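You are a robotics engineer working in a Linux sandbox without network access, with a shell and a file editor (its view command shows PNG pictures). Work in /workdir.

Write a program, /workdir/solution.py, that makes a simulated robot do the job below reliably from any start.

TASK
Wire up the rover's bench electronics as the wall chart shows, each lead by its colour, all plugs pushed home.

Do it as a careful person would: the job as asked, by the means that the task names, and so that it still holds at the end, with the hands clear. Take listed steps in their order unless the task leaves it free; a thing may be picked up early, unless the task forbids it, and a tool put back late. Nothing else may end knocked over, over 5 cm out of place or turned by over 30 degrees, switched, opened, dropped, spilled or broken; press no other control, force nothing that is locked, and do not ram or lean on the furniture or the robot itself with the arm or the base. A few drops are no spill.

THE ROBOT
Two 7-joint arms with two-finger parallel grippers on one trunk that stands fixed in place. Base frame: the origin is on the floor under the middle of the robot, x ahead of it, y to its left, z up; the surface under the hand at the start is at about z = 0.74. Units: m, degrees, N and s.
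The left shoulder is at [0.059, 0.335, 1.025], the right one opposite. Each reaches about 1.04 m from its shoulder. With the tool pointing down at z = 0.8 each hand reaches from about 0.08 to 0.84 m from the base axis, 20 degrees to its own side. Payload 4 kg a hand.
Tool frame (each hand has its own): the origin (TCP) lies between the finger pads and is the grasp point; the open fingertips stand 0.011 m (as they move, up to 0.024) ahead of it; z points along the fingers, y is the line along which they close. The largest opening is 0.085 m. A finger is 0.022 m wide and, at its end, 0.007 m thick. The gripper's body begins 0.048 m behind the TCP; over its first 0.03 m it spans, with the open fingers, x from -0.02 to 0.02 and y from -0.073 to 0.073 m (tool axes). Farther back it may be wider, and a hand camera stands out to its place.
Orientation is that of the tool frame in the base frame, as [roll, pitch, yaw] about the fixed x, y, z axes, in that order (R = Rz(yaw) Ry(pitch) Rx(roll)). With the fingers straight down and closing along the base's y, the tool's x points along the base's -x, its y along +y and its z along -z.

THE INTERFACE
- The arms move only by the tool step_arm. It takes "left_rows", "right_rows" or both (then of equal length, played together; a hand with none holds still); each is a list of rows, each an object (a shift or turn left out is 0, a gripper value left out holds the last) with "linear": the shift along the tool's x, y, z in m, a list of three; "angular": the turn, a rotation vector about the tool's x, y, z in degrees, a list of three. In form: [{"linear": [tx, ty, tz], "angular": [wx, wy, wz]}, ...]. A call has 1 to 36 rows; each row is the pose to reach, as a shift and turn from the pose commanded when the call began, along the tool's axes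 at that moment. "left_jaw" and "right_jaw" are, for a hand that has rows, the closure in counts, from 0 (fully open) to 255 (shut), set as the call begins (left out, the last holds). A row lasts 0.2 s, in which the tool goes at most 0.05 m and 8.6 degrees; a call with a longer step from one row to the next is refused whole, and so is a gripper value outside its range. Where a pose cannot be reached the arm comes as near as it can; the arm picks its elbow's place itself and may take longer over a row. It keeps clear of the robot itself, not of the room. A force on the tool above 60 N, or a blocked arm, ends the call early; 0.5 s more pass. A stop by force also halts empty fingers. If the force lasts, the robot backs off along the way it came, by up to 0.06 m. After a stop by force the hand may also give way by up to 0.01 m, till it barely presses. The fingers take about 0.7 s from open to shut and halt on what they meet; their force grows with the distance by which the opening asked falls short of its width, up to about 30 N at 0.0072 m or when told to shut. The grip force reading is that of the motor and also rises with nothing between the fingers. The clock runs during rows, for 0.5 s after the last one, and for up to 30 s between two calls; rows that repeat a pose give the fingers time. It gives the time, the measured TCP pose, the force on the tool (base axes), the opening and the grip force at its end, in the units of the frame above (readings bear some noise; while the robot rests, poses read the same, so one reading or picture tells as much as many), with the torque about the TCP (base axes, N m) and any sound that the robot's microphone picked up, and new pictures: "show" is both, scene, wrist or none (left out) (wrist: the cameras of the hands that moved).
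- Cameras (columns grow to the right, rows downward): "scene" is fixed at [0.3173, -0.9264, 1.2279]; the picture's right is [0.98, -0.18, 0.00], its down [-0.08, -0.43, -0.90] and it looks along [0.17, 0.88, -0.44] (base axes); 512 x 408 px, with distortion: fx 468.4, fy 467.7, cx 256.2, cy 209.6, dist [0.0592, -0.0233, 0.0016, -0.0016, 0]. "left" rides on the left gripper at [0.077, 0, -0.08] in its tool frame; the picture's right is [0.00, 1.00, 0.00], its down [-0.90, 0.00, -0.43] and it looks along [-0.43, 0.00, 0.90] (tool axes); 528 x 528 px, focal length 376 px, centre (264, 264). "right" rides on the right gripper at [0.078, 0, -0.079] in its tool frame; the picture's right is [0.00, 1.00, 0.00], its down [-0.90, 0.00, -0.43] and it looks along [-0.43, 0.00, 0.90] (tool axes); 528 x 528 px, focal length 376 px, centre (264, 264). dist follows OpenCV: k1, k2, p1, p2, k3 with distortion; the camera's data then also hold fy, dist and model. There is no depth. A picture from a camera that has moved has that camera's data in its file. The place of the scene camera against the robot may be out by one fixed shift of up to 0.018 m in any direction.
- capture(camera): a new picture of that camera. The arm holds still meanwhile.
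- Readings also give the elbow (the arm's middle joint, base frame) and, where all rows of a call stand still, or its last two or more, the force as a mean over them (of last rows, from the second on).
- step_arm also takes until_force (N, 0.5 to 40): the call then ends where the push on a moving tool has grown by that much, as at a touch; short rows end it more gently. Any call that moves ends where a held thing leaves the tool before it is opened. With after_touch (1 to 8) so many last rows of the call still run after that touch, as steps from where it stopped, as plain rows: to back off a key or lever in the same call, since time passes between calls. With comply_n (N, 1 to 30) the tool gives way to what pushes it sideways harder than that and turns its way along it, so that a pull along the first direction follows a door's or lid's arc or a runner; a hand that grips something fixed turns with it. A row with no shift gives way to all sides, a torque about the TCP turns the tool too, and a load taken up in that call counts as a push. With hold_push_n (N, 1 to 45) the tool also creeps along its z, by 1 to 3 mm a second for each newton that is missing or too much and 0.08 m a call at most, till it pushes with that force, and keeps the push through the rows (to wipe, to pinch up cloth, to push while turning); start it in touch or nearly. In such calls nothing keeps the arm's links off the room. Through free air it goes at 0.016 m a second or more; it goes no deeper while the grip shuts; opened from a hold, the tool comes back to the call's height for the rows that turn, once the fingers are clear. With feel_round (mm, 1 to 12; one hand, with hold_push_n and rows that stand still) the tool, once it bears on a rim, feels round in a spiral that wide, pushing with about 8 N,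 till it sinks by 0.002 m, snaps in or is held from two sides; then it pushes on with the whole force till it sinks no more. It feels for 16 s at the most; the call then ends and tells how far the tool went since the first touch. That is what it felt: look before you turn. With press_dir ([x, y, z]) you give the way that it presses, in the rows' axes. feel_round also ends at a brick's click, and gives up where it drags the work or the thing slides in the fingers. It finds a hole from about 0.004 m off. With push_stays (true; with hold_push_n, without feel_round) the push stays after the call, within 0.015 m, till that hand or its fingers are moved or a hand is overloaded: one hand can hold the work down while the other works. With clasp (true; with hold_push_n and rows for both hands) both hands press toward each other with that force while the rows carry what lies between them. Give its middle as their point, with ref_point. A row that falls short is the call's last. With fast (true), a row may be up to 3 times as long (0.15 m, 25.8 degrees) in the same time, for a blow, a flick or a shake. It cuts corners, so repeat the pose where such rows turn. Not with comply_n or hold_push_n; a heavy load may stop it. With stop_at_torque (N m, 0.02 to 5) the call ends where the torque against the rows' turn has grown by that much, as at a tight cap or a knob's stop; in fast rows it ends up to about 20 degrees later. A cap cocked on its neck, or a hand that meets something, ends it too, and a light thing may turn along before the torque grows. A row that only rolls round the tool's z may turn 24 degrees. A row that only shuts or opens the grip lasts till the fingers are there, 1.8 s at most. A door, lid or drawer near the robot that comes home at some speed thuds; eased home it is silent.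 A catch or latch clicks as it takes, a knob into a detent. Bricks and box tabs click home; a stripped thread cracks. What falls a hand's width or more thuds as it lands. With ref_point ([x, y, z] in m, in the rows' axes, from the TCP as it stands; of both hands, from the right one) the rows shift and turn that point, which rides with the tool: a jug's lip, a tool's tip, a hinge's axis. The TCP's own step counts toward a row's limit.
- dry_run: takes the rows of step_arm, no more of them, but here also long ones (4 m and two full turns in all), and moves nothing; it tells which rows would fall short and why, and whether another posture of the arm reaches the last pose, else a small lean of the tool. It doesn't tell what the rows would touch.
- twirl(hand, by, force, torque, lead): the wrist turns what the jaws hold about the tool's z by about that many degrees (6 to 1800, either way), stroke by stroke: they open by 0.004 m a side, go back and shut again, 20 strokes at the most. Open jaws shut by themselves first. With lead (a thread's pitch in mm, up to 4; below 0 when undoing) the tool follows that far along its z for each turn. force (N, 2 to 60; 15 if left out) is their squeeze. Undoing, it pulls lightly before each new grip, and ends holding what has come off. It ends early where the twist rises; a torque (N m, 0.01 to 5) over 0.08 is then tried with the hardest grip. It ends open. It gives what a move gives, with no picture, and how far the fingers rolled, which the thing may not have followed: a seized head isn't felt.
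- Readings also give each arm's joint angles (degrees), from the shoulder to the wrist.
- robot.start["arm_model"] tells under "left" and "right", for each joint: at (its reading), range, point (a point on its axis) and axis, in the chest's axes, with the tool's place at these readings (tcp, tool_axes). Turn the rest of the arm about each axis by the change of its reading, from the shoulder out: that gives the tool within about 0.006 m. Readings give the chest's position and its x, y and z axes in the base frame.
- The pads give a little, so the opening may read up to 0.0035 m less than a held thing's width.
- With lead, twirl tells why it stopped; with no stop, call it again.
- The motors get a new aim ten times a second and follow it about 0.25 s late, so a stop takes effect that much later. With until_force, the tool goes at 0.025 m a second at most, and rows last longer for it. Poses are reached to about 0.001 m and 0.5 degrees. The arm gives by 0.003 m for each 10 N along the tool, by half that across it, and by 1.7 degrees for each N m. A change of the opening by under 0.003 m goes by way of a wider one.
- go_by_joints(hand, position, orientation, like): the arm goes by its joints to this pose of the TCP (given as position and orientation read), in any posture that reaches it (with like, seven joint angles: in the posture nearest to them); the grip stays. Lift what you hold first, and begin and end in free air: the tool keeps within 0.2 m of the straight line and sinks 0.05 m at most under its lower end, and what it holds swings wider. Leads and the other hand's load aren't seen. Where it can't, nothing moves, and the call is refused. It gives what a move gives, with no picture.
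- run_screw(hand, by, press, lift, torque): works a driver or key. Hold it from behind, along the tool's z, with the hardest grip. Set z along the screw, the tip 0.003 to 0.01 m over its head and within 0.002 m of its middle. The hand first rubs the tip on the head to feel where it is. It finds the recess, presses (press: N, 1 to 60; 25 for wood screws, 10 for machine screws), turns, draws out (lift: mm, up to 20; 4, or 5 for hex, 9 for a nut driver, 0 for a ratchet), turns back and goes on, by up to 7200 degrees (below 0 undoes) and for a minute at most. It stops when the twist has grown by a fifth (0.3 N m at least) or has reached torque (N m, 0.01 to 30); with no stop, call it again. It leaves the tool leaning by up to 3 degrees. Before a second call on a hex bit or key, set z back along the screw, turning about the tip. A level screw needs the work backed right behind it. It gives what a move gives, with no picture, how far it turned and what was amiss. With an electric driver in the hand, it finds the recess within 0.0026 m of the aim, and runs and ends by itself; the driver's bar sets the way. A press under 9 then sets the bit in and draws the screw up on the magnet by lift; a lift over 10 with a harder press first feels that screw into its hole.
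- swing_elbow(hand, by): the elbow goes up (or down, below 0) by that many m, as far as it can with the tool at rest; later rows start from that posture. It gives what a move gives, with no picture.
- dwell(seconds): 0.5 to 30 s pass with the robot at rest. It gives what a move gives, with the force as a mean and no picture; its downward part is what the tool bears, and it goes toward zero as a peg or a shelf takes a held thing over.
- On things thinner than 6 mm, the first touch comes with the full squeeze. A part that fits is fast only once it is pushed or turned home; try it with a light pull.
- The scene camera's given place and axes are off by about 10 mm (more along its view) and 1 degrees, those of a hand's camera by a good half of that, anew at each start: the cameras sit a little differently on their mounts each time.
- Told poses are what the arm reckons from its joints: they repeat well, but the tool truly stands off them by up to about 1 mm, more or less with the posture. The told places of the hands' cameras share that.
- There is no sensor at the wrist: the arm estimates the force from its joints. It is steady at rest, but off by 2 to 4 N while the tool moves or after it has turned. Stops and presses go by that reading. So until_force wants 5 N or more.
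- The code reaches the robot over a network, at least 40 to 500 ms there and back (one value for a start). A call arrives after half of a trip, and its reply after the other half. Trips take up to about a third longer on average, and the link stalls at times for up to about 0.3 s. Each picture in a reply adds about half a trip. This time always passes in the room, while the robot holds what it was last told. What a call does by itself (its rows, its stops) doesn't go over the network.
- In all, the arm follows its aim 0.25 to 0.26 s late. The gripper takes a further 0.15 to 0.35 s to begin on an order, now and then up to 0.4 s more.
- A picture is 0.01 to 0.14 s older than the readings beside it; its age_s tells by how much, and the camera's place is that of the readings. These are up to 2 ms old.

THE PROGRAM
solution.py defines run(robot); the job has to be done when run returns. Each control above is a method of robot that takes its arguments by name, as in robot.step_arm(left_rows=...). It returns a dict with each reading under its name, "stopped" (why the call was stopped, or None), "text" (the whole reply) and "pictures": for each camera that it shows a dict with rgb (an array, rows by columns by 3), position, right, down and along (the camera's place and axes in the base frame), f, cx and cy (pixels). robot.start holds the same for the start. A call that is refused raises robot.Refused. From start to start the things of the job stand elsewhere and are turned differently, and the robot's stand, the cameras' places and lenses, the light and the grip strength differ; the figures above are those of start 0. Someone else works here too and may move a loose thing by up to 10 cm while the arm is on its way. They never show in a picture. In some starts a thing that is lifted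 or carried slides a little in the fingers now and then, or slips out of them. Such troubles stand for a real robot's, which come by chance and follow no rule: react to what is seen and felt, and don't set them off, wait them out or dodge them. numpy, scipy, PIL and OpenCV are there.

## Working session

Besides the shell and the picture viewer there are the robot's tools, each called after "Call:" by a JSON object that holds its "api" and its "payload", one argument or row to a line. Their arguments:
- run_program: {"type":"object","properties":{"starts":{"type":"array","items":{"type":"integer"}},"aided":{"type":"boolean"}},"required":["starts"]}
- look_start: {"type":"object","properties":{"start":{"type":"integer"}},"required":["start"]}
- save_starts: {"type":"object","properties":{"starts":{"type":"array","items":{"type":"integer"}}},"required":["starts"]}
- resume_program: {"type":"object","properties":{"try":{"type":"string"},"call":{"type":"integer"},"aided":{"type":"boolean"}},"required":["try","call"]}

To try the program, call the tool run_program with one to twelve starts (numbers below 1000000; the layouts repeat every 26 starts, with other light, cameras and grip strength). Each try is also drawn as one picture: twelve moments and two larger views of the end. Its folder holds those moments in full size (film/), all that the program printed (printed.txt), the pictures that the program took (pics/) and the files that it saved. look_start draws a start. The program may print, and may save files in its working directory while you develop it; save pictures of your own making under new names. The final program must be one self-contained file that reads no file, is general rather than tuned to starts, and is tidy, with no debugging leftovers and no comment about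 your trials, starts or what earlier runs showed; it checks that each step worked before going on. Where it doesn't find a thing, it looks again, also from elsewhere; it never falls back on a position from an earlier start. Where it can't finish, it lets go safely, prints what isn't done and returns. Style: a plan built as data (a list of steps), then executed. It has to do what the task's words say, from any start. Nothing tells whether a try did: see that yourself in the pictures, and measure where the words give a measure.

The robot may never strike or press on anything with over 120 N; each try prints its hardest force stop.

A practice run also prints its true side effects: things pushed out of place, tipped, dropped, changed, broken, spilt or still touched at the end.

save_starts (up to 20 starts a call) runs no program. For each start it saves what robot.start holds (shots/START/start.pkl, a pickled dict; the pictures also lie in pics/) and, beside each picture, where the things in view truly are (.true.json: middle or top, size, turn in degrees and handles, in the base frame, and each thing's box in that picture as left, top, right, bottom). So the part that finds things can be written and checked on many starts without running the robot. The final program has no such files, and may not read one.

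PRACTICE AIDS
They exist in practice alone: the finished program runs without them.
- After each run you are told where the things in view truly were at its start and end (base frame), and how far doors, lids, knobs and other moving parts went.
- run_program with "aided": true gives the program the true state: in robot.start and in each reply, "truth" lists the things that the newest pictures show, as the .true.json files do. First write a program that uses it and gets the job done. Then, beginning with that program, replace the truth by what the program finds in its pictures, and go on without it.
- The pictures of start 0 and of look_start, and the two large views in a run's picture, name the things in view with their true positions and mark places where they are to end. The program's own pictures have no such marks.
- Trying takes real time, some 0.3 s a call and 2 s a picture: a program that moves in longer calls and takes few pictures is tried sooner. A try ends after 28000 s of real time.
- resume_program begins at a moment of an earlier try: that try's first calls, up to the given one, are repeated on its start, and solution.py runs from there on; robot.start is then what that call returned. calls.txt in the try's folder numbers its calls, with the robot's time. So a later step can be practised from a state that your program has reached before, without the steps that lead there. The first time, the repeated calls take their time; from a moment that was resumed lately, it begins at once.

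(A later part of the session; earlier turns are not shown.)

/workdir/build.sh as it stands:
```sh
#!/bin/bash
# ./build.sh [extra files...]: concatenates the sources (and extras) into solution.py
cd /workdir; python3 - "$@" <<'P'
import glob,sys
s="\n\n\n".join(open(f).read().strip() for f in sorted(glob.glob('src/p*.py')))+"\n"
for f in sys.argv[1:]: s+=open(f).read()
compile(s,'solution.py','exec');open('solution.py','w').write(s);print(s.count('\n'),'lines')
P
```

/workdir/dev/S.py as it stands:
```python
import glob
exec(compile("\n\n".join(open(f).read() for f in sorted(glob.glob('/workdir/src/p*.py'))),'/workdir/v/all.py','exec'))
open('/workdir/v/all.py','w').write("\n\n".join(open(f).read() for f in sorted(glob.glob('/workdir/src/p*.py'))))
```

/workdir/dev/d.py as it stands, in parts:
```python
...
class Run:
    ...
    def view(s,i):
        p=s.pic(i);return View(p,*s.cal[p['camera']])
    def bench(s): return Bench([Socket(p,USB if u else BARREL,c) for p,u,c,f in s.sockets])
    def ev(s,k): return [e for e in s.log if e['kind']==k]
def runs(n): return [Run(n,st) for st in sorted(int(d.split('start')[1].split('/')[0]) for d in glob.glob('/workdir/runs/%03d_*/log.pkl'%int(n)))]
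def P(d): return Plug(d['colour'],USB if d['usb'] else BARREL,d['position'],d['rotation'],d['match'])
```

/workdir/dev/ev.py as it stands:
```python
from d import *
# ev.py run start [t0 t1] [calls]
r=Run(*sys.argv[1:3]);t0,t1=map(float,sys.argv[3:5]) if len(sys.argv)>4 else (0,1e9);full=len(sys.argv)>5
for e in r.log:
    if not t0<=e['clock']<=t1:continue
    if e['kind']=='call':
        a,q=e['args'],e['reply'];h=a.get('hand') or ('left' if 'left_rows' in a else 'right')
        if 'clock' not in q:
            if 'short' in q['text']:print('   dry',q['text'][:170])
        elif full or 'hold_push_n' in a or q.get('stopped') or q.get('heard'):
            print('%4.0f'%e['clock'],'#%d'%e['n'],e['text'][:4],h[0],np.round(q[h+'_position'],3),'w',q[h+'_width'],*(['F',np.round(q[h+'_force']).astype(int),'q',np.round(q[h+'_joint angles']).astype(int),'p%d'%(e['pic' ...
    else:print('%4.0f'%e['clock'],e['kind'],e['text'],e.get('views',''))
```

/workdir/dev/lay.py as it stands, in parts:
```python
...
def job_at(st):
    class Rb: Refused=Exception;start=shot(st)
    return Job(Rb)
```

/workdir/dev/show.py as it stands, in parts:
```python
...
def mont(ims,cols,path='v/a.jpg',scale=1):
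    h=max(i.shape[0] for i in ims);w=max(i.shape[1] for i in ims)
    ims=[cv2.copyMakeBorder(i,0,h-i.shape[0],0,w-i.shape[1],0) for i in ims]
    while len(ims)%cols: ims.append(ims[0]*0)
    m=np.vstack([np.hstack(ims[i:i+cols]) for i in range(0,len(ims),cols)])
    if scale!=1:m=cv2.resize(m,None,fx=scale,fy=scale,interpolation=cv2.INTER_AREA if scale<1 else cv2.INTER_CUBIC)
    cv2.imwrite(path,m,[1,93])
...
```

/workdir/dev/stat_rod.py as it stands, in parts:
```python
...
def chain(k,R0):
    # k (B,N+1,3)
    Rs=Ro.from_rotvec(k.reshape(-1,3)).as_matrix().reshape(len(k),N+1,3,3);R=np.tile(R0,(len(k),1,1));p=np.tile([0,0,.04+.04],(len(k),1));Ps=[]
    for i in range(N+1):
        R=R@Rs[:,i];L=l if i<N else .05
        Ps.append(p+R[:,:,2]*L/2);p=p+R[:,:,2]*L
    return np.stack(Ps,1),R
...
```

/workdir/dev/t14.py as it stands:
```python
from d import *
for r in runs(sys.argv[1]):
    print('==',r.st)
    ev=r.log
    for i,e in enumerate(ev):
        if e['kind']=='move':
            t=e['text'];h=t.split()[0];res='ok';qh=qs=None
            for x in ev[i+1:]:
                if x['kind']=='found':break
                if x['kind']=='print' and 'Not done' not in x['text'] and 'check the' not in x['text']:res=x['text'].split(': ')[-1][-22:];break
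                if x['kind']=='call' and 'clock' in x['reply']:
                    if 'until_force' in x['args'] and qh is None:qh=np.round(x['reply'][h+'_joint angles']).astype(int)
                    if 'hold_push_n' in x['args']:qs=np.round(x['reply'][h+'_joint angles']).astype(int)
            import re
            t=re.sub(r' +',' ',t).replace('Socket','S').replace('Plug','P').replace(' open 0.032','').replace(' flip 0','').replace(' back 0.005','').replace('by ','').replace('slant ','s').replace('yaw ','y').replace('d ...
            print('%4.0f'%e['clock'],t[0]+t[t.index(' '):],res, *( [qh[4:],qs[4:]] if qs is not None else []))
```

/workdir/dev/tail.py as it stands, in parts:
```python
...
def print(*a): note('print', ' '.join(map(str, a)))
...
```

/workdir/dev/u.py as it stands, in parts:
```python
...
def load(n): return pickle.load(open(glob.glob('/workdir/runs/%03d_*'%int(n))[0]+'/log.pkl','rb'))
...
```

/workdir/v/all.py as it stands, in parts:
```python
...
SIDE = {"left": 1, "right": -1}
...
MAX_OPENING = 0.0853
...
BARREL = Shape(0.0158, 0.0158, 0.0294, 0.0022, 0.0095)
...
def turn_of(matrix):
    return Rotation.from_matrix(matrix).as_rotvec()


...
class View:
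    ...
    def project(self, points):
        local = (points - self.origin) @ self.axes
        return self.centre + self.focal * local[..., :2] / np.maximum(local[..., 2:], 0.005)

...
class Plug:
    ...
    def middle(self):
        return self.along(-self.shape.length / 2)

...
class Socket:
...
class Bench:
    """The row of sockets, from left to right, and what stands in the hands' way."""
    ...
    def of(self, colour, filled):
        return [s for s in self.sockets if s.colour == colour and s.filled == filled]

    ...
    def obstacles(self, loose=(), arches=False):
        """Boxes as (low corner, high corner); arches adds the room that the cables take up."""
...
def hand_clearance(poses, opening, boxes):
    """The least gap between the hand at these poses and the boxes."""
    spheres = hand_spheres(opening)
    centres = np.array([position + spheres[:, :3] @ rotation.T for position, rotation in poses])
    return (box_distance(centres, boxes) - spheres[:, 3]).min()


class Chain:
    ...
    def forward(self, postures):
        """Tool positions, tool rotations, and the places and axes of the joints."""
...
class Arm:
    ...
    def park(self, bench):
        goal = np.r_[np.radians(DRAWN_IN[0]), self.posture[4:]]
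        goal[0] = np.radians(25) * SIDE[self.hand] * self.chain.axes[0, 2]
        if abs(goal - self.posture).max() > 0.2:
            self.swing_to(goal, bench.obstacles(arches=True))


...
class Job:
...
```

View /workdir/runs/012_start13/film.png

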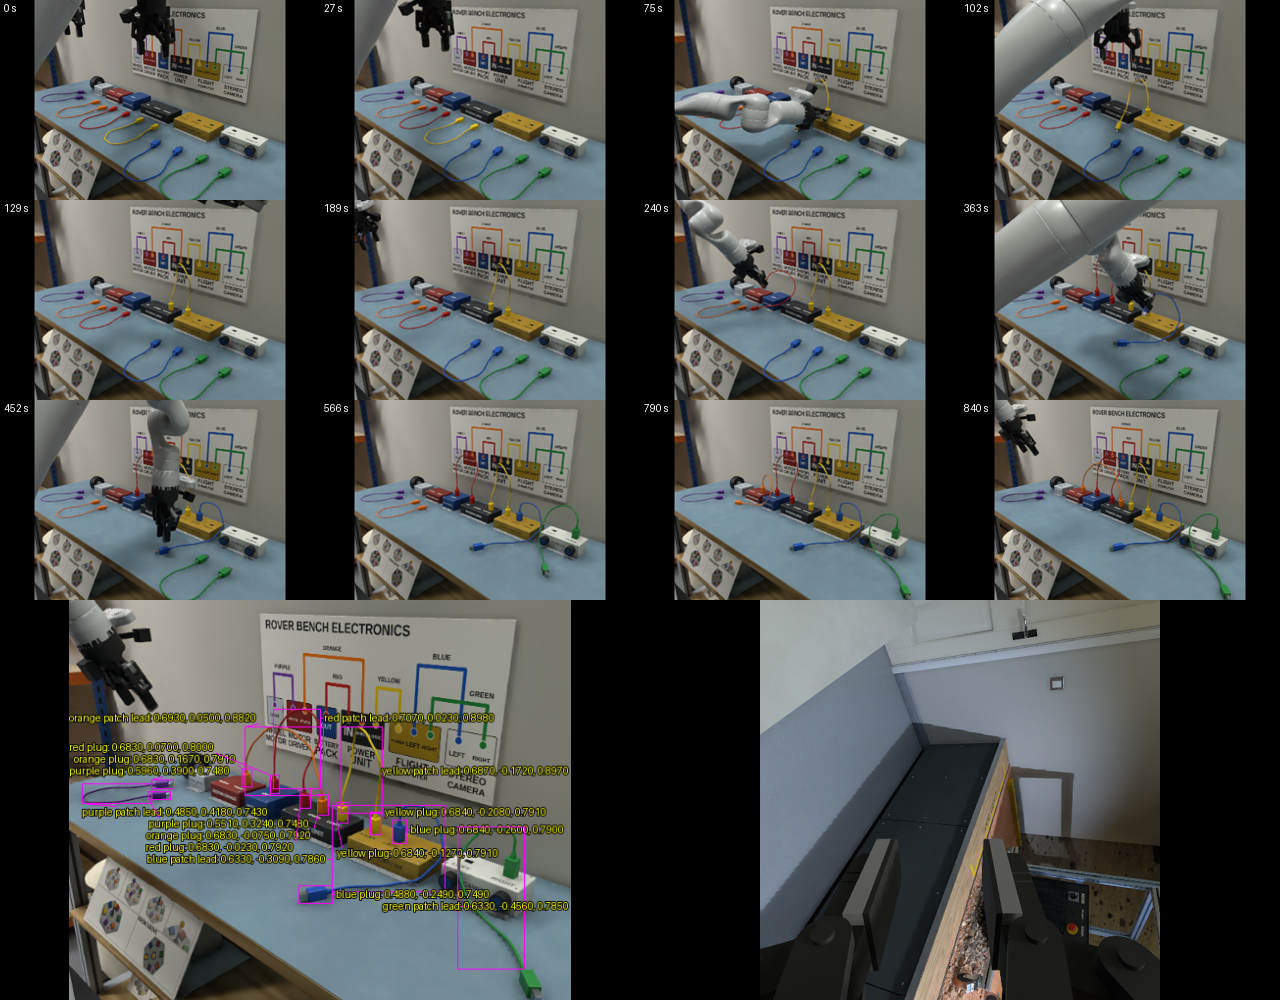

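```bash
cd /workdir && cat > dev/t19.py <<'E'
from lay import *
r=Run(12,13);job=job_at(13);B=r.bench()
q=[x for x in r.log if x['kind']=='call' and 'clock' in x['reply']][-1]['reply'];job.link.readings=q
def call(c,**a):
    print(c,{k:np.round(v,3) if k!='hand' else v for k,v in a.items()})
    sw=np.linspace(job.left.posture,np.radians(a['like']),9);p,R,pts,_=job.left.chain.forward(sw);print(np.c_[p,R[:,:,2],pts[:,3]].round(3));raise SystemExit
job.link.call=call
T=[]
for r in runs(12):
    prev=None
    for e in r.ev('call'):
        if e['text']=='go_by_joints':
            h=e['args']['hand'];a,b=np.array(prev[h+'_joint angles']),np.array(e['reply'][h+'_joint angles'])
            T.append([*b,*e['reply'][h+'_position'],abs(a-b).max(),e['reply']['clock']-prev['clock'],r.bench().x-e['reply'][h+'_position'][0],*(b-e['args']['like'])])
            last=e['reply']['text']
        if 'clock' in e['reply']:prev=e['reply']
T=np.array(T);print(T.min(0).round(2));print(T.max(0).round(2));print(last[:300])
k=np.argsort(-abs(T[:,13:]).max(1))[:12];print(T[k].round(1))
job.left.park(B)
E
./py dev/t19.py;  ./py dev/ev.py 12 13 135 185 1 | cut -c1-150
```

```text
[-114.9   -61.6  -114.2    21.5  -158.1  -113.   -156.      0.02   -0.72    0.98   15.3     2.     -0.04  -21.69   -4.09   -8.31   -0.55  -13.49  -22.54   -5.65]
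[128.4   70.1  115.9  135.5  147.1  111.4  176.     0.72   0.69   1.63 272.2   16.8    0.66   6.28  12.66   6.46   0.45   4.27   5.99   6.47]
clock: 796.0
left_position: [0.5735, 0.199, 0.9999]
left_orientation: [-179.9, 20.0, -68.3]
left_force: [4.3, 0.2, -1.1]
left_torque: [0.57, 1.01, -0.35]
left_width: 0.0852
left_gripper_force: 0.0
left_joint angles: [1.5, 54.0, -60.6, 53.4, 52.9, 110.1, 23.9]
left_elbow: [0.397, 0.3299, 1.277]
right
[[ 37.5 -26.7  49.2  93.2  82.4 -20.4 -12.7   0.5  -0.5   1.6  30.6   2.6   0.2 -21.7  12.7   3.5   0.1 -13.5 -22.5  -2.8]
 [  8.6  -2.9  19.2 110.7 -82.5 -78.3 -16.6   0.4  -0.7   1.4  66.9   4.4   0.3  -8.3   0.2  -7.8   0.   -0.2   0.8  -0.3]
 [  6.4   1.1  22.6 110.4 -85.2 -84.8 -21.1   0.3  -0.7   1.3  64.2   4.3   0.4  -8.2   0.3  -8.3  -0.3  -0.   -0.3  -0. ]
 [  8.7  -2.7  19.6 110.3 -84.1 -80.4 -16.8   0.3  -0.7   1.4  66.7   4.6   0.3  -8.1   0.4  -7.6  -0.6  -0.6   0.6   0.2]
 [  8.5  -0.6  21.8 110.5 -83.4 -81.3 -22.3   0.3  -0.7   1.4  65.2   4.3   0.4  -7.4   0.3  -7.2  -0.3  -0.1   0.2   0.2]
 [  2.2  -1.4  30.7 110.9  73.8  11.8 112.7   0.5   0.7   1.2  68.5   4.5   0.1  -6.7   0.3  -6.6  -0.3  -1.9   0.2   1.5]
 [-24.1   7.4 -47.7 111.  -65.2   0.7  32.8   0.6  -0.1   1.2  83.8   9.3   0.1  -1.7   0.3  -2.1   0.2  -6.3  -1.    6.5]
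 [ 21.1   1.1  -8.5  86.   66.6  95.7  33.8   0.5  -0.4   1.3  36.5   2.9   0.2   6.3   0.    6.5   0.1   0.    0.    0. ]
 [-27.2  -2.4 -32.9 112.3  60.4 -85.3  18.9   0.4  -0.    1.5  60.2   4.1   0.3  -6.4   0.2  -6.1  -0.1  -0.1  -0.5  -0.2]
 [ 10.8  -2.6  21.4 110.6 -84.3 -78.2 -17.6   0.4  -0.7   1.4  67.3   4.5   0.3  -6.3   0.4  -5.9  -0.2  -0.3   0.5  -0. ]
 [-42.5   0.7  -3.3  90.2 126.1 -83.7  40.1   0.5   0.4   1.3  43.4   3.3   0.2  -6.1   0.3  -6.1  -0.2  -0.    0.1   0.1]
 [ -6.7  -3.8 -15.  105.1  70.5 -94.9 -70.7   0.3   0.    1.5  59.9   4.2   0.3   6.1   0.2   5.5  -0.4   0.6   0.6  -0.2]]
go_by_joints {'hand': 'left', 'position': array([0.373, 0.444, 1.406]), 'orientation': array([121.098, -76.305,  81.748]), 'like': array([  0. , -40. ,   0. , 112. ,  43. ,  33.2, -52.6])}
[[ 0.497  0.257  0.979  0.47   0.001 -0.883  0.137  0.398  1.433]
 [ 0.51   0.28   1.016  0.552  0.099 -0.828  0.101  0.365  1.442]
 [ 0.517  0.302  1.065  0.634  0.18  -0.752  0.06   0.338  1.446]
 [ 0.517  0.321  1.121  0.711  0.244 -0.659  0.015  0.318  1.443]
 [ 0.508  0.34   1.183  0.78   0.292 -0.554 -0.032  0.306  1.435]
 [ 0.488  0.359  1.247  0.836  0.326 -0.442 -0.08   0.302  1.421]
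 [ 0.458  0.382  1.308  0.878  0.348 -0.329 -0.126  0.305  1.401]
 [ 0.419  0.41   1.362  0.905  0.364 -0.221 -0.171  0.317  1.377]
 [ 0.373  0.444  1.406  0.919  0.374 -0.122 -0.211  0.335  1.347]]
 136 #54 go_b l [0.49  0.418 0.997] w 0.0852 F [ 0 -2  0] q [ 42  18  73 110 147 -52  46] p35  
 141 #55 step l [0.49  0.418 0.997] w 0.0852 F [ 0 -2  1] q [ 42  18  73 110 147 -52  46] p36  
 142 #56 step l [0.49  0.298 0.995] w 0.0852 F [ 0 -1  0] q [ 68  19  81 112 151 -49  25] p37  
 143 found purple [0.553 0.325 0.748] yaw -35 dip 0 roll 0 m 0.98; purple [0.598 0.391 0.748] yaw -34 dip -0 roll 0 m 0.96 [36, 37]
 143 move left purple [0.598 0.391 0.748] yaw -34 dip -0 roll 0 m 0.96 -> Socket [0.683 0.224 0.777] slant 20 yaw 0 spin 1 open 0.032 flip 0 back 0.00
 143 #57 go_b l [0.492 0.143 1.372] w 0.0852 F [-1 -5 -3] q [ 34 -10  40 112  86 -59  17] p37  
 149 print plug in end 1 of the purple lead: go_by_joints was refused: it found no way there; nothing moved 
 149 #58 go_b l [0.638 0.334 1.256] w 0.0852 F [-2 -6 -3] q [ 20  -3  23 113  41  -8  71] p37  
 152 #59 go_b l [0.466 0.328 0.997] w 0.0852 F [ 2 -1 -1] q [  3   5   3 114   0  43 120] p37  
 156 #60 step l [0.467 0.329 0.997] w 0.0852 F [ 1 -2 -1] q [  3   5   3 114  -1  43 121] p38  
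 157 #61 step l [0.466 0.448 0.996] w 0.0852 F [ 1 -3 -1] q [-12   8  10 111 -11  45 149] p39  
 158 found purple [0.596 0.392 0.749] yaw -34 dip 1 roll 8 m 0.97; purple [0.551 0.326 0.748] yaw -34 dip 0 roll 0 m 0.94 [38, 39]
 158 move left purple [0.596 0.392 0.749] yaw -34 dip 1 roll 8 m 0.97 -> Socket [0.683 0.224 0.777] slant 20 yaw 0 spin 1 open 0.032 flip 0 back 0.005
 158 print plug in end 1 of the purple lead: go_by_joints was refused: it found no way there; nothing moved 
 158 #62 step l [0.483 0.379 0.997] w 0.0852 F [ 1 -2 -1] q [ -3   8   6 111  -5  44 132] p39  
 161 #63 step l [0.483 0.379 0.997] w 0.0852 F [ 1 -2 -1] q [ -3   7   6 111  -5  44 132] p40  
 162 #64 step l [0.482 0.26  0.998] w 0.0852 F [ 2 -1 -2] q [ 12   8   0 110   5  44 105] p41  
 164 found purple [0.595 0.391 0.749] yaw -34 dip 0 roll 12 m 0.98; purple [0.55  0.326 0.749] yaw -33 dip 2 roll 7 m 0.97 [40, 41]
 164 move left purple [0.595 0.391 0.749] yaw -34 dip 0 roll 12 m 0.98 -> Socket [0.683 0.224 0.777] slant 20 yaw 0 spin 1 open 0.032 flip 0 back 0.00
 164 #65 go_b l [0.548 0.252 1.316] w 0.0852 F [-1 -4 -5] q [  7 -16   0 111 -20  12  73] p41  
 168 print plug in end 1 of the purple lead: go_by_joints was refused: it found no way there; nothing moved 
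 168 #66 step l [0.524 0.317 0.996] w 0.0852 F [ 3 -2 -2] q [ -1  12  -3 105   1  44  58] p41  
 171 #67 step l [0.524 0.319 0.997] w 0.0852 F [ 2 -3 -2] q [  0  12  -2 105   2  45  57] p42  
 172 #68 step l [0.523 0.439 0.996] w 0.0852 F [ 2 -3  0] q [-17  14   0 103  -7  46  80] p43  
 173 found purple [0.594 0.392 0.748] yaw -34 dip 0 roll 0 m 0.98; purple [0.549 0.326 0.748] yaw -34 dip 0 roll 0 m 0.96 [42, 43]
 173 move left purple [0.594 0.392 0.748] yaw -34 dip 0 roll 0 m 0.98 -> Socket [0.683 0.224 0.777] slant 20 yaw 0 spin 1 open 0.032 flip 0 back 0.005
 173 print plug in end 1 of the purple lead: go_by_joints was refused: it found no way there; nothing moved 
 173 #69 step l [0.488 0.418 0.997] w 0.0852 F [ 3 -2 -1] q [-16   9  -1 109  -6  44  79] p43  
 176 #70 step l [0.488 0.419 0.997] w 0.0852 F [ 2 -2 -2] q [-16   9  -1 109  -7  44  80] p44  
 177 #71 step l [0.489 0.298 0.996] w 0.0852 F [ 2 -2 -1] q [  0   8  -6 110   4  44  51] p45  
 179 found purple [0.594 0.392 0.748] yaw -34 dip 0 roll 0 m 0.98; purple [0.549 0.326 0.748] yaw -34 dip -0 roll -0 m 0.96 [44, 45]
 179 move left purple [0.594 0.392 0.748] yaw -34 dip 0 roll 0 m 0.98 -> Socket [0.683 0.224 0.777] slant 20 yaw 0 spin 1 open 0.032 flip 0 back 0.005
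 179 print plug in end 2 of the purple lead: go_by_joints was refused: it found no way there; nothing moved 
 179 #72 step l [0.462 0.33  0.997] w 0.0852 F [ 2 -1 -2] q [ -5   4  -5 115   1  43  60] p45  
 180 #73 step l [0.463 0.33  0.997] w 0.0852 F [ 3 -2 -2] q [ -4   5  -5 114   1  43  59] p46  
 181 #74 step l [0.462 0.45  0.997] w 0.0852 F [ 2 -3 -2] q [-19   7   3 111 -10  45  88] p47  
 183 found purple [0.594 0.392 0.748] yaw -34 dip 0 roll 0 m 0.98; purple [0.549 0.326 0.748] yaw -34 dip -0 roll 0 m 0.96 [46, 47]
 183 move left purple [0.594 0.392 0.748] yaw -34 dip 0 roll 0 m 0.98 -> Socket [0.683 0.224 0.777] slant 20 yaw 0 spin 1 open 0.032 flip 0 back 0.005
 183 print plug in end 2 of the purple lead: go_by_joints was refused: it found no way there; nothing moved 
 183 #75 step l [0.482 0.379 0.997] w 0.0852 F [ 2  0 -1] q [-10   7  -1 111  -4  44  71] p47  
```

```bash
cd /workdir && cat > dev/e6.py <<'E'


import pickle
def run(robot):
    job = Job(robot); rng = np.random.default_rng(int(robot.start['pictures']['scene']['f'] * 100))
    B = Bench([Socket(np.array([.634, y, .78]), BARREL) for y in np.linspace(.4, -.4, 12)]); boxes = B.obstacles(arches=True); out = []; good = 0
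    while good < 30 and len(out) < 100:
        arm = job.arms[len(out) % 2]
        goal = np.radians(rng.uniform([-45, -45, -75, 95, -165, -105, -165], [35, 35, 60, 125, 165, 105, 165]))
        goal = arm.posture + (goal - arm.posture) * rng.uniform(.5, 1)
        sweep = np.linspace(arm.posture, goal, 13); p, R, pts, _ = arm.chain.forward(sweep)
        if hand_clearance(zip(p, R), MAX_OPENING, boxes) < 0.02 or (SIDE[arm.hand] * p[:, 1]).min() < .1 or (SIDE[arm.hand] * pts[:, :, 1]).min() < .08: continue
        stray = np.linalg.norm(p - np.linspace(p[0], p[-1], 13), axis=1).max(); sink = p[[0, -1], 2].min() - p[:, 2].min()
        if stray > .22 or sink > .05: continue
        e = dict(hand=arm.hand, a=np.degrees(arm.posture), b=np.degrees(goal), stray=stray, sink=sink, p=p, pts=pts, R=R)
        try:
            job.link.call("go_by_joints", hand=arm.hand, position=p[-1].tolist(), orientation=Rotation.from_matrix(R[-1]).as_euler("xyz", degrees=True).tolist(), like=np.degrees(goal).tolist())
            e['got'] = np.degrees(arm.posture); good += 1
        except Setback as s: e['why'] = str(s)
        out.append(e)
    pickle.dump(out, open('gbj.pkl', 'wb')); print(len(out), good)
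E
./build.sh dev/e6.py; (for i in $(seq 1 8); do sleep 15; ps -eo rss,pcpu,cmd --sort=-rss | head -4; done > v/ps.txt 2>&1 &)
```

```text
1375 lines
```

Call:
{"api": "run_program", "payload": {
  "starts": [0,7,13],
  "aided": true
}}

```text
start 0: the program ran to its end; ended at 173 s after 32 calls; force stops 0; side effects: none; picture: runs/013_start0/film.png
truly, at the start (base frame, m): purple patch lead middle [0.32, 0.251, 0.742]; purple plug middle [0.414, 0.316, 0.748], turned 104.0 degrees; purple plug middle [0.434, 0.238, 0.748], turned 104.0 degrees; orange patch lead middle [0.341, 0.085, 0.743]; orange plug middle [0.423, 0.164, 0.748], turned 114.0 degrees; orange plug middle [0.455, 0.091, 0.748], turned 114.0 degrees; red patch lead middle [0.367, -0.079, 0.744]; red plug middle [0.441, 0.007, 0.748], turned 120.0 degrees; red plug middle [0.481, -0.062, 0.748], turned 118.0 degrees; yellow patch lead middle [0.414, -0.153, 0.743]; yellow plug middle [0.518, -0.107, 0.748], turned 94.0 degrees; yellow plug middle [0.523, -0.187, 0.748], turned 93.0 degrees; blue patch lead middle [0.38, -0.36, 0.744]; blue plug middle [0.452, -0.269, 0.747], turned 121.0 degrees; blue plug middle [0.493, -0.337, 0.747], turned 121.0 degrees; green patch lead middle [0.381, -0.435, 0.744]
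truly, at the end (base frame, m): purple patch lead middle [0.32, 0.251, 0.742]; purple plug middle [0.414, 0.316, 0.748], turned 104.0 degrees; purple plug middle [0.434, 0.238, 0.748], turned 104.0 degrees; orange patch lead middle [0.341, 0.085, 0.743]; orange plug middle [0.423, 0.164, 0.748], turned 114.0 degrees; orange plug middle [0.455, 0.091, 0.748], turned 114.0 degrees; red patch lead middle [0.367, -0.079, 0.744]; red plug middle [0.441, 0.007, 0.748], turned 120.0 degrees; red plug middle [0.481, -0.062, 0.748], turned 118.0 degrees; yellow patch lead middle [0.414, -0.153, 0.743]; yellow plug middle [0.518, -0.107, 0.748], turned 94.0 degrees; yellow plug middle [0.523, -0.187, 0.748], turned 93.0 degrees; blue patch lead middle [0.38, -0.36, 0.744]; blue plug middle [0.452, -0.269, 0.747], turned 121.0 degrees; blue plug middle [0.493, -0.337, 0.747], turned 121.0 degrees; green patch lead middle [0.381, -0.435, 0.744]
32 30

start 7: the program ran to its end; ended at 154 s after 31 calls; force stops 0; side effects: none; picture: runs/013_start7/film.png
truly, at the start (base frame, m): purple patch lead middle [0.51, 0.296, 0.743]; purple plug middle [0.6, 0.366, 0.748], turned 107.0 degrees; purple plug middle [0.624, 0.289, 0.748], turned 107.0 degrees; orange patch lead middle [0.514, 0.128, 0.743]; orange plug middle [0.601, 0.201, 0.748], turned 110.0 degrees; orange plug middle [0.628, 0.126, 0.748], turned 110.0 degrees; red patch lead middle [0.515, 0.009, 0.743]; red plug middle [0.617, 0.06, 0.748], turned 96.0 degrees; red plug middle [0.626, -0.02, 0.748], turned 96.0 degrees; yellow patch lead middle [0.503, -0.143, 0.743]; yellow plug middle [0.612, -0.109, 0.748], turned 87.0 degrees; yellow plug middle [0.608, -0.189, 0.748], turned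 87.0 degrees; blue patch lead middle [0.397, -0.181, 0.739]; blue plug middle [0.509, -0.152, 0.748], turned 85.0 degrees; blue plug middle [0.5, -0.232, 0.747], turned 84.0 degrees; green patch lead middle [0.526, -0.523, 0.743]
truly, at the end (base frame, m): purple patch lead middle [0.51, 0.296, 0.743]; purple plug middle [0.6, 0.366, 0.748], turned 107.0 degrees; purple plug middle [0.624, 0.289, 0.748], turned 107.0 degrees; orange patch lead middle [0.514, 0.128, 0.743]; orange plug middle [0.601, 0.201, 0.748], turned 110.0 degrees; orange plug middle [0.628, 0.126, 0.748], turned 110.0 degrees; red patch lead middle [0.515, 0.009, 0.743]; red plug middle [0.617, 0.06, 0.748], turned 96.0 degrees; red plug middle [0.626, -0.02, 0.748], turned 96.0 degrees; yellow patch lead middle [0.503, -0.143, 0.743]; yellow plug middle [0.612, -0.109, 0.748], turned 87.0 degrees; yellow plug middle [0.608, -0.189, 0.748], turned 87.0 degrees; blue patch lead middle [0.397, -0.181, 0.739]; blue plug middle [0.509, -0.152, 0.748], turned 85.0 degrees; blue plug middle [0.5, -0.232, 0.747], turned 84.0 degrees; green patch lead middle [0.526, -0.523, 0.743]
31 30

start 13: the program ran to its end; ended at 186 s after 30 calls; force stops 0; side effects: none; picture: runs/013_start13/film.png
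truly, at the start (base frame, m): purple patch lead middle [0.485, 0.418, 0.743]; purple plug middle [0.596, 0.39, 0.748], turned 56.0 degrees; purple plug middle [0.551, 0.324, 0.748], turned 56.0 degrees; orange patch lead middle [0.456, 0.205, 0.743]; orange plug middle [0.569, 0.219, 0.748], turned 77.0 degrees; orange plug middle [0.551, 0.141, 0.748], turned 77.0 degrees; red patch lead middle [0.471, 0.056, 0.743]; red plug middle [0.576, 0.099, 0.748], turned 92.0 degrees; red plug middle [0.579, 0.019, 0.748], turned 92.0 degrees; yellow patch lead middle [0.471, -0.101, 0.743]; yellow plug middle [0.579, -0.063, 0.748], turned 89.0 degrees; yellow plug middle [0.577, -0.143, 0.748], turned 89.0 degrees; blue patch lead middle [0.402, -0.289, 0.743]; blue plug middle [0.501, -0.229, 0.747], turned 101.0 degrees; blue plug middle [0.516, -0.307, 0.747], turned 101.0 degrees; green patch lead middle [0.419, -0.414, 0.743]
truly, at the end (base frame, m): purple patch lead middle [0.485, 0.418, 0.743]; purple plug middle [0.596, 0.39, 0.748], turned 56.0 degrees; purple plug middle [0.551, 0.324, 0.748], turned 56.0 degrees; orange patch lead middle [0.456, 0.205, 0.743]; orange plug middle [0.569, 0.219, 0.748], turned 77.0 degrees; orange plug middle [0.551, 0.141, 0.748], turned 77.0 degrees; red patch lead middle [0.471, 0.056, 0.743]; red plug middle [0.576, 0.099, 0.748], turned 92.0 degrees; red plug middle [0.579, 0.019, 0.748], turned 92.0 degrees; yellow patch lead middle [0.471, -0.101, 0.743]; yellow plug middle [0.579, -0.063, 0.748], turned 89.0 degrees; yellow plug middle [0.577, -0.143, 0.748], turned 89.0 degrees; blue patch lead middle [0.402, -0.289, 0.743]; blue plug middle [0.501, -0.229, 0.747], turned 101.0 degrees; blue plug middle [0.516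, -0.307, 0.747], turned 101.0 degrees; green patch lead middle [0.419, -0.414, 0.743]
30 30
```

```bash
cd /workdir; tail -8 v/ps.txt | cut -c1-150; cat > dev/t20.py <<'E'
from d import *
A=[e for f in glob.glob('runs/013*/gbj.pkl') for e in pickle.load(open(f,'rb'))]
for e in A:
    if 'why' in e: print(e['hand'][0],e['a'].round().astype(int),e['b'].round().astype(int),'%.2f %.3f'%(e['stray'],e['sink']),e['p'][-1].round(2),e['pts'][-1,3].round(2),e['why'][25:50])
G=np.array([[*e['b'],e['stray'],e['sink'],*e['pts'][-1,3]] for e in A if 'got' in e]);print(np.percentile(G,[0,5,50,95,100],axis=0).round(2))
E
./py dev/t20.py
```

```text
  RSS %CPU CMD
13436  0.8 /process_api --firecracker-init --addr 0.0.0.0:2024 --max-ws-buffer-size 32768 --block-local-connections --log-vsock-port 5002 --control-vs
 3980  0.0 ps -eo rss,pcpu,cmd --sort=-rss
  RSS %CPU CMD
13436  0.8 /process_api --firecracker-init --addr 0.0.0.0:2024 --max-ws-buffer-size 32768 --block-local-connections --log-vsock-port 5002 --control-vs
 3908  0.0 ps -eo rss,pcpu,cmd --sort=-rss
r [ 12 -19  12 106  42  45  14] [ -32   29  -37  122   18 -101   53] 0.22 0.011 [ 0.61 -0.32  1.37] [ 0.23 -0.44  1.39]  it found no way there; n
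r [ -4 -31  18 102 -24  28  55] [-16  -3  20 110 -12 -51  22] 0.05 0.000 [ 0.46 -0.69  1.53] [ 0.04 -0.33  1.44]  it found no way there; n
r [-15  -5  -2 108 -94  64 106] [  -3   14   33  112 -137   84   44] 0.02 0.000 [ 0.63 -0.4   1.4 ] [ 0.16 -0.34  1.43]  it found no way there; n
[[ -38.87  -38.37  -61.87   95.81 -142.91  -85.5  -138.28    0.      0.     -0.19   -0.41    1.35]
 [ -35.09  -31.39  -44.36  100.62 -115.26  -69.3   -81.61    0.02    0.     -0.15   -0.36    1.38]
 [ -10.84   -8.06    1.79  110.15   12.21   -0.76   23.79    0.08    0.      0.      0.25    1.44]
 [  22.54   12.14   34.08  120.95  121.09   79.61  126.77    0.18    0.03    0.14    0.36    1.45]
 [  27.64   17.33   45.59  122.72  158.26  101.82  162.38    0.21    0.05    0.18    0.42    1.45]]
```

```bash
cd /workdir && cat > dev/t21.py <<'E'
from d import *
r=Run(12,6);B=r.bench();S=[s.position for s in B.sockets];print(np.array(S).round(4))
# first socket, last socket, front, back, left, right
U=[(0,0,.03,.03,.035,.03),(1,2,.036,.036,.025,.025),(3,3,.051,.04,.036,.036),(4,6,.036,.036,.025,.025),(7,9,.036,.036,.025,.025),(10,11,.025,.025,.025,.025)]
exec(open('dev/U.py').read()) if len(sys.argv)>1 else 0
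ims=[]
for a,b,f,k,l,rt in U:
    c=(S[a]+S[b])/2
    i=min((i for i in range(7,15) if r.pics[i]['camera']!='scene'),key=lambda i:abs(r.view(i).origin[1]-c[1]));v=r.view(i)
    res=.0004;xs=np.arange(.07,-.08,-res);ys=np.arange(.11,-.11,-res);Yy,Xx=np.meshgrid(ys,xs)
    uv=v.project(c+np.stack([Xx,Yy,0*Xx],-1)).astype(np.float32);im=cv2.remap(np.ascontiguousarray(v.rgb[:,:,::-1]),uv[...,0],uv[...,1],cv2.INTER_CUBIC);im=(255*(im/255)**.7).astype(np.uint8)
    px=lambda x,y:(int((.11-y)/res),int((.07-x)/res));h=(S[a]-S[b])[1]/2
    cv2.rectangle(im,px(k,h+l),px(-f,-h-rt),(0,255,0),1)
    for x in np.arange(-.07,.07,.01):
        for y in np.arange(-.1,.11,.01):cv2.circle(im,px(x,y),1,(255,0,255),-1)
    ims.append(im)
mont(ims,2,scale=1)
E
./py dev/t21.py
```

```text
[[ 0.6824  0.2655  0.7817]
 [ 0.6828  0.174   0.7776]
 [ 0.6831  0.1181  0.7768]
 [ 0.6838  0.0213  0.7849]
 [ 0.6845 -0.0721  0.7752]
 [ 0.6828 -0.1242  0.7771]
 [ 0.6826 -0.1761  0.7775]
 [ 0.6832 -0.2571  0.7768]
 [ 0.684  -0.3089  0.7754]
 [ 0.6831 -0.3607  0.7767]
 [ 0.6832 -0.4447  0.7859]
 [ 0.6834 -0.5126  0.7857]]
```

View /workdir/v/a.jpg

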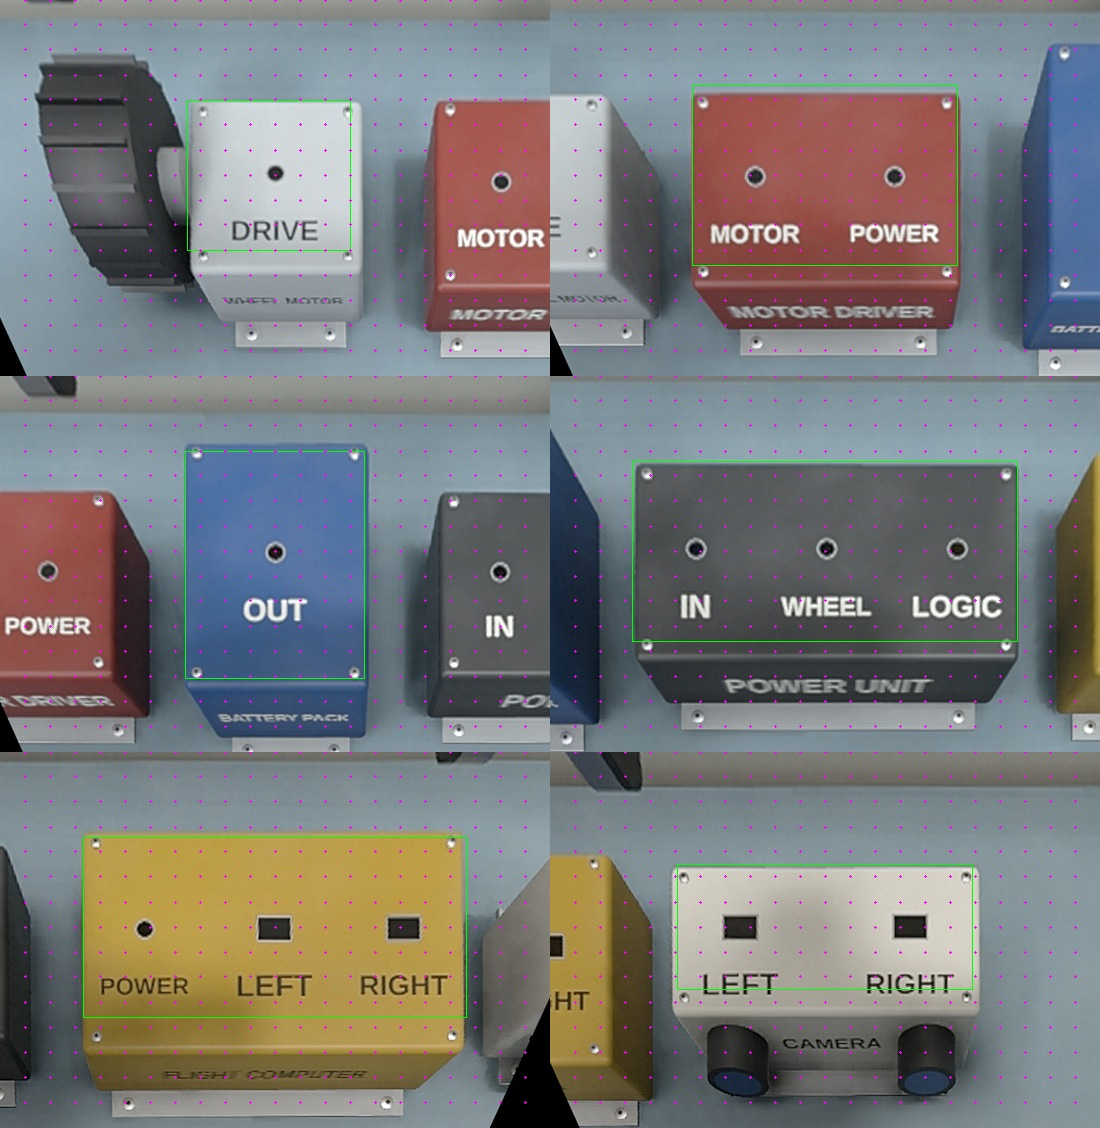

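```bash
cd /workdir && cat > dev/hs.py <<'E'
from d import *
H=[];N=Counter();T=[]
for r in runs(sys.argv[1]):
    for e in r.ev('held'):
        p,x=P(e['plugs'][0]),P(e['expected']);d=np.r_[(p.middle-x.middle)@x.rotation*1e3,np.degrees(turn_of(x.rotation.T@p.rotation)),p.match];H.append(d)
        if abs(d[:3]).max()>2 or abs(d[4])>4 or p.match<.6 or 'm -1' in e['text']: print(r.st,'%.0f'%e['clock'],p.colour,e['text'],e['views'])
    for e in r.ev('call'):
        q=e.get('reply',{})
        if 'hold_push_n' in e['args']:
            N[e['args']['hold_push_n'],(q['stopped'] or '').split('):')[-1].split(';')[0][:30],q.get('heard')]+=1;T.append(q['clock']-e['clock'])
            if q.get('heard')!='snap':print(r.st,'%.0f'%e['clock'],'press',q['stopped'],[v for k,v in q.items() if 'went' in k])
        elif q.get('heard'):print(r.st,'%.0f'%e['clock'],'heard',q['heard'])
print(np.mean(H,0).round(2),np.std(H,0).round(2));print(N,np.percentile(T,[50,90,100]))
E
./py dev/hs.py 12; ./py dev/ev.py 12 0 340 390 1 | cut -c1-200
```

```text
0 982 yellow shift [0. 0. 0.] turn [0. 0. 0.] m -1.00 [138]
0 985 yellow shift [0. 0. 0.] turn [0. 0. 0.] m -1.00 [139]
4 102 yellow shift [-0.8 -0.1  0.3] turn [-0.1 -0.5 -0.4] m 0.52 [35]
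[ 0.08 -0.06  0.05 -0.01 -0.02  0.05  0.77] [0.5  0.32 0.26 0.04 0.92 0.32 0.07]
Counter({(20, ' it sank and bears again, or i', 'snap'): 72}) [ 4.2  4.6 11.2]
 342 #102 step r [ 0.405 -0.381  0.997] w 0.03 F [2 0 1] q [ -77   46 -114  121 -124  -73  126] p57  
 345 #103 step r [ 0.405 -0.381  0.997] w 0.0848 F [ 2 -1  0] q [ -77   46 -114  121 -124  -73  126] p58  
 346 #104 step r [ 0.405 -0.502  0.997] w 0.0848 F [ 3 -1  1] q [ -88   58 -114  114 -119  -81  145] p59  
 348 found green [ 0.579 -0.519  0.756] yaw -81 dip 20 roll 27 m 0.97; green [ 0.527 -0.557  0.749] yaw -81 dip 2 roll 5 m 0.97 [58, 59]
 348 move right green [ 0.579 -0.519  0.756] yaw -81 dip 20 roll 27 m 0.97 -> Socket [ 0.635 -0.311  0.777] slant 20 yaw 0 spin 1 open 0.032 flip 0 back 0.005 by swing_to 
 348 #105 go_b r [ 0.581 -0.626  1.189] w 0.0848 F [ 3 -2 -1] q [-66  40 -88 113 -58 -85 105] p59  
 355 #106 go_b r [ 0.596 -0.336  1.496] w 0.0848 F [ 2 -2  2] q [-42  17 -54 113   0 -84  60] p59  
 359 #107 go_b r [ 0.38  -0.015  1.464] w 0.0848 F [ 1 -1  3] q [-27  -2 -33 112  60 -85  19] p59  
 363 #108 go_b r [ 0.239 -0.063  1.257] w 0.0848 F [-1  0  2] q [  1 -22   0 112 121 -85 -23] p59  
 367 #109 go_b r [ 0.576 -0.517  1.   ] w 0.0848 F [ 1  0 -1] q [ 18  46  82  83 122 -84 -23] p59  
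 372 #110 step r [ 0.574 -0.516  0.883] w 0.0315 F [ 1 -1 -1] q [ 16  54  76  94 113 -73 -14] p60  
 374 hover green [ 0.581 -0.518  0.753] yaw -83 dip 16 roll 27 m 0.88 cable False [60]
 374 #111 step r [ 0.578 -0.514  0.816] w 0.0315 F [ 1  1 -1] q [ 19  60  73 100 106 -64 -11] p61  
 376 hover green [ 0.582 -0.518  0.753] yaw -83 dip 16 roll 26 m 0.85 cable False [61]
 376 #113 step r [ 0.578 -0.515  0.789] w 0.0315 F [ 1 -1 -1] q [ 18  62  70 100 103 -62  -9] p61  
 378 #114 step r [ 0.579 -0.514  0.77 ] w 0.0315 F [ 0  1 -1] q [ 17  64  68 100 101 -60  -8] p61  
 380 #115 step r [ 0.578 -0.514  0.77 ] w 0.018 F [0 1 0] q [ 17  64  68 101 101 -60  -8] p61  
 382 #116 step r [ 0.573 -0.449  0.847] w 0.0 F [2 1 1] q [ 29  55  77 111  98 -61 -35] p61  the held thing left the tool 
 384 print plug in end 1 of the green lead: stopped in row 9 (right hand): the held thing left the tool; the commanded pose is now the measured one 
 384 #117 step r [ 0.574 -0.452  0.847] w 0.032 F [0 0 0] q [ 29  55  77 111  99 -61 -35] p61  
 386 #118 step r [ 0.564 -0.451  1.001] w 0.032 F [0 1 1] q [ 29  47  87  86 127 -85 -61] p61  
 388 #119 step r [ 0.528 -0.447  1.01 ] w 0.032 F [0 0 0] q [ 28  48  88  82 132 -94 -65] p61  
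 389 #120 step r [ 0.527 -0.447  1.01 ] w 0.0853 F [0 0 0] q [ 28  48  88  82 132 -94 -65] p62  
```

```bash
cd /workdir && ./py dev/t14.py 12 | grep -v "fall short\|nothing moved" | awk '/== 9/,/== 10/' | grep purple | cut -c1-170; cat > dev/t22.py <<'E'
from lay import *
import time
# where the second plug landed, relative to the first plug's socket
for r in runs(sys.argv[1]):
    B=r.bench();ev=r.log;done=set()
    for i,e in enumerate(ev):
        if e['kind']=='found':f=e
        if e['kind']=='move':m=e
        if e['kind']=='call' and e.get('reply',{}).get('heard')=='snap':
            c=m['text'].split()[1]
            if c in done:continue
            done.add(c);s=min(B.sockets,key=lambda s:np.linalg.norm(s.position-e['reply'][m['text'].split()[0]+'_position']));sp=-int(m['text'].split('spin ')[1].split()[0])
            far=(s is B.of(c,False)[0])==(sp>0)
            n=[x for x in ev[i:] if x['kind']=='found']
            if not n:continue
            p=P(n[0]['plugs'][0]);p0=max(map(P,f['plugs']),key=lambda p:sp*p.middle[1]);k=np.array([1,sp])
            print(r.st,c[:3],'far ' if far else 'near',((p0.middle-s.position)[:2]*k).round(2),'%.0f'%(p0.yaw*sp),'->',((p.middle-s.position)[:2]*k).round(2),'h%.0f dip%.0f roll%.0f'%(p.yaw*sp%360,p.dip,p.roll))
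E
./py dev/t22.py 12 | sort -k3,3 -s
```

```text
 182 l purple [0.581 0.446 0.749] y-28 d1 r7 m 0.97 -> S [0.682 0.414 0.783] s20 y20 1 swing_to ok [-94 -59 -12] [ -9 -97  47]
 302 l purple [0.551 0.381 0.748] y-133 d-0 r0 m 0.97 -> P [0.492 0.304 0.753] s0 y0 0 follow to be laid down afresh
 367 l purple [0.507 0.332 0.748] y-135 d-0 r0 m 0.91 -> P [0.492 0.304 0.753] s0 y0 0 back 0.032 follow to be laid down afresh
 401 l purple [0.504 0.314 0.757] y-133 d9 r6 m 0.98 -> P [0.492 0.304 0.753] s-40 y0 0 swing_to to be laid down afresh
 450 l purple [0.504 0.319 0.758] y-131 d3 r4 m 0.97 -> P [0.492 0.304 0.753] s-40 y0 0 open 0.024 swing_to to be laid down afresh
2 yel far  [-0.15 -0.02] 8 -> [-0.14 -0.02] h147 dip8 roll1
2 pur far  [-0.16 -0.02] 19 -> [-0.15 -0.02] h148 dip0 roll0
2 blu far  [-0.16  0.03] 3 -> [-0.15  0.02] h135 dip1 roll87
2 ora far  [-0.23 -0.01] 21 -> [-0.2  -0.02] h158 dip-0 roll-0
2 red far  [-0.12  0.03] 14 -> [-0.12  0.02] h118 dip0 roll0
5 yel far  [-0.17  0.04] 12 -> [-0.15  0.03] h134 dip-0 roll-0
5 red far  [-0.16 -0.  ] 1 -> [-0.14 -0.  ] h144 dip0 roll-0
5 blu far  [-0.19 -0.07] 26 -> [-0.17 -0.06] h170 dip6 roll89
5 ora far  [-0.15  0.02] 29 -> [-0.14  0.01] h128 dip0 roll-0
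6 yel far  [-0.1 -0. ] 1 -> [-0.1   0.01] h110 dip0 roll0
6 pur far  [-0.18 -0.03] 26 -> [-0.16 -0.03] h157 dip-0 roll0
6 blu far  [-0.12  0.  ] 10 -> [-0.11 -0.  ] h125 dip8 roll86
6 gre far  [-0.17 -0.1 ] 10 -> [-0.15 -0.06] h168 dip4 roll11
6 ora far  [-0.18 -0.09] 9 -> [-0.16 -0.07] h177 dip-0 roll0
6 red far  [-0.18  0.1 ] 12 -> [-0.17  0.06] h132 dip-0 roll0
13 yel far  [-0.11 -0.06] 1 -> [-0.1  -0.05] h151 dip23 roll0
13 red far  [-0.11  0.03] 2 -> [-0.11  0.02] h122 dip9 roll-2
13 blu far  [-0.19  0.03] 11 -> [-0.17  0.02] h142 dip-0 roll-0
13 gre far  [-0.17  0.  ] 6 -> [-0.15 -0.  ] h138 dip-1 roll-86
13 ora far  [-0.12  0.05] -13 -> [-0.11  0.04] h112 dip0 roll-0
0 pur near [-0.22  0.09] 14 -> [-0.18  0.04] h143 dip-0 roll-0
0 blu near [-0.18  0.12] 31 -> [-0.16  0.12] h117 dip-0 roll0
0 ora near [-0.21  0.24] 23 -> [-0.17  0.11] h115 dip7 roll-2
0 red near [-0.2   0.02] 22 -> [-0.18  0.01] h148 dip-0 roll-0
0 yel near [-0.12  0.1 ] 3 -> [-0.11  0.1 ] h63 dip-0 roll0
4 yel near [-0.11  0.04] 6 -> [-0.11  0.03] h117 dip0 roll-0
4 red near [-0.13  0.08] 3 -> [-0.14  0.06] h121 dip0 roll0
4 gre near [-0.12  0.01] 25 -> [-0.11  0.01] h150 dip-1 roll88
4 ora near [-0.23  0.08] 9 -> [-0.19  0.03] h142 dip-0 roll-0
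4 pur near [-0.12  0.01] -0 -> [-0.12  0.01] h125 dip-0 roll-0
5 gre near [-0.25  0.08] 9 -> [-0.15  0.01] h148 dip-0 roll-90
9 yel near [-0.17  0.1 ] 25 -> [-0.14  0.07] h125 dip-1 roll-5
9 pur near [-0.14  0.04] 29 -> [-0.13  0.03] h133 dip-0 roll0
9 red near [-0.17  0.04] 24 -> [-0.16  0.03] h138 dip-0 roll-0
9 blu near [-0.21  0.04] 3 -> [-0.17  0.01] h147 dip0 roll0
9 gre near [-0.19  0.15] 26 -> [-0.17  0.08] h121 dip-0 roll0
9 ora near [-0.18  0.03] 23 -> [-0.15  0.02] h133 dip-0 roll0
10 pur near [-0.2   0.13] 19 -> [-0.16  0.06] h135 dip-0 roll-0
10 red near [-0.14  0.12] 9 -> [-0.13  0.08] h120 dip0 roll3
10 blu near [-0.12  0.17] 5 -> [-0.12  0.09] h120 dip-1 roll-89
10 gre near [-0.2   0.08] 11 -> [-0.15  0.03] h146 dip0 roll-90
10 ora near [-0.25  0.08] 25 -> [-0.18  0.02] h147 dip-0 roll-0
```

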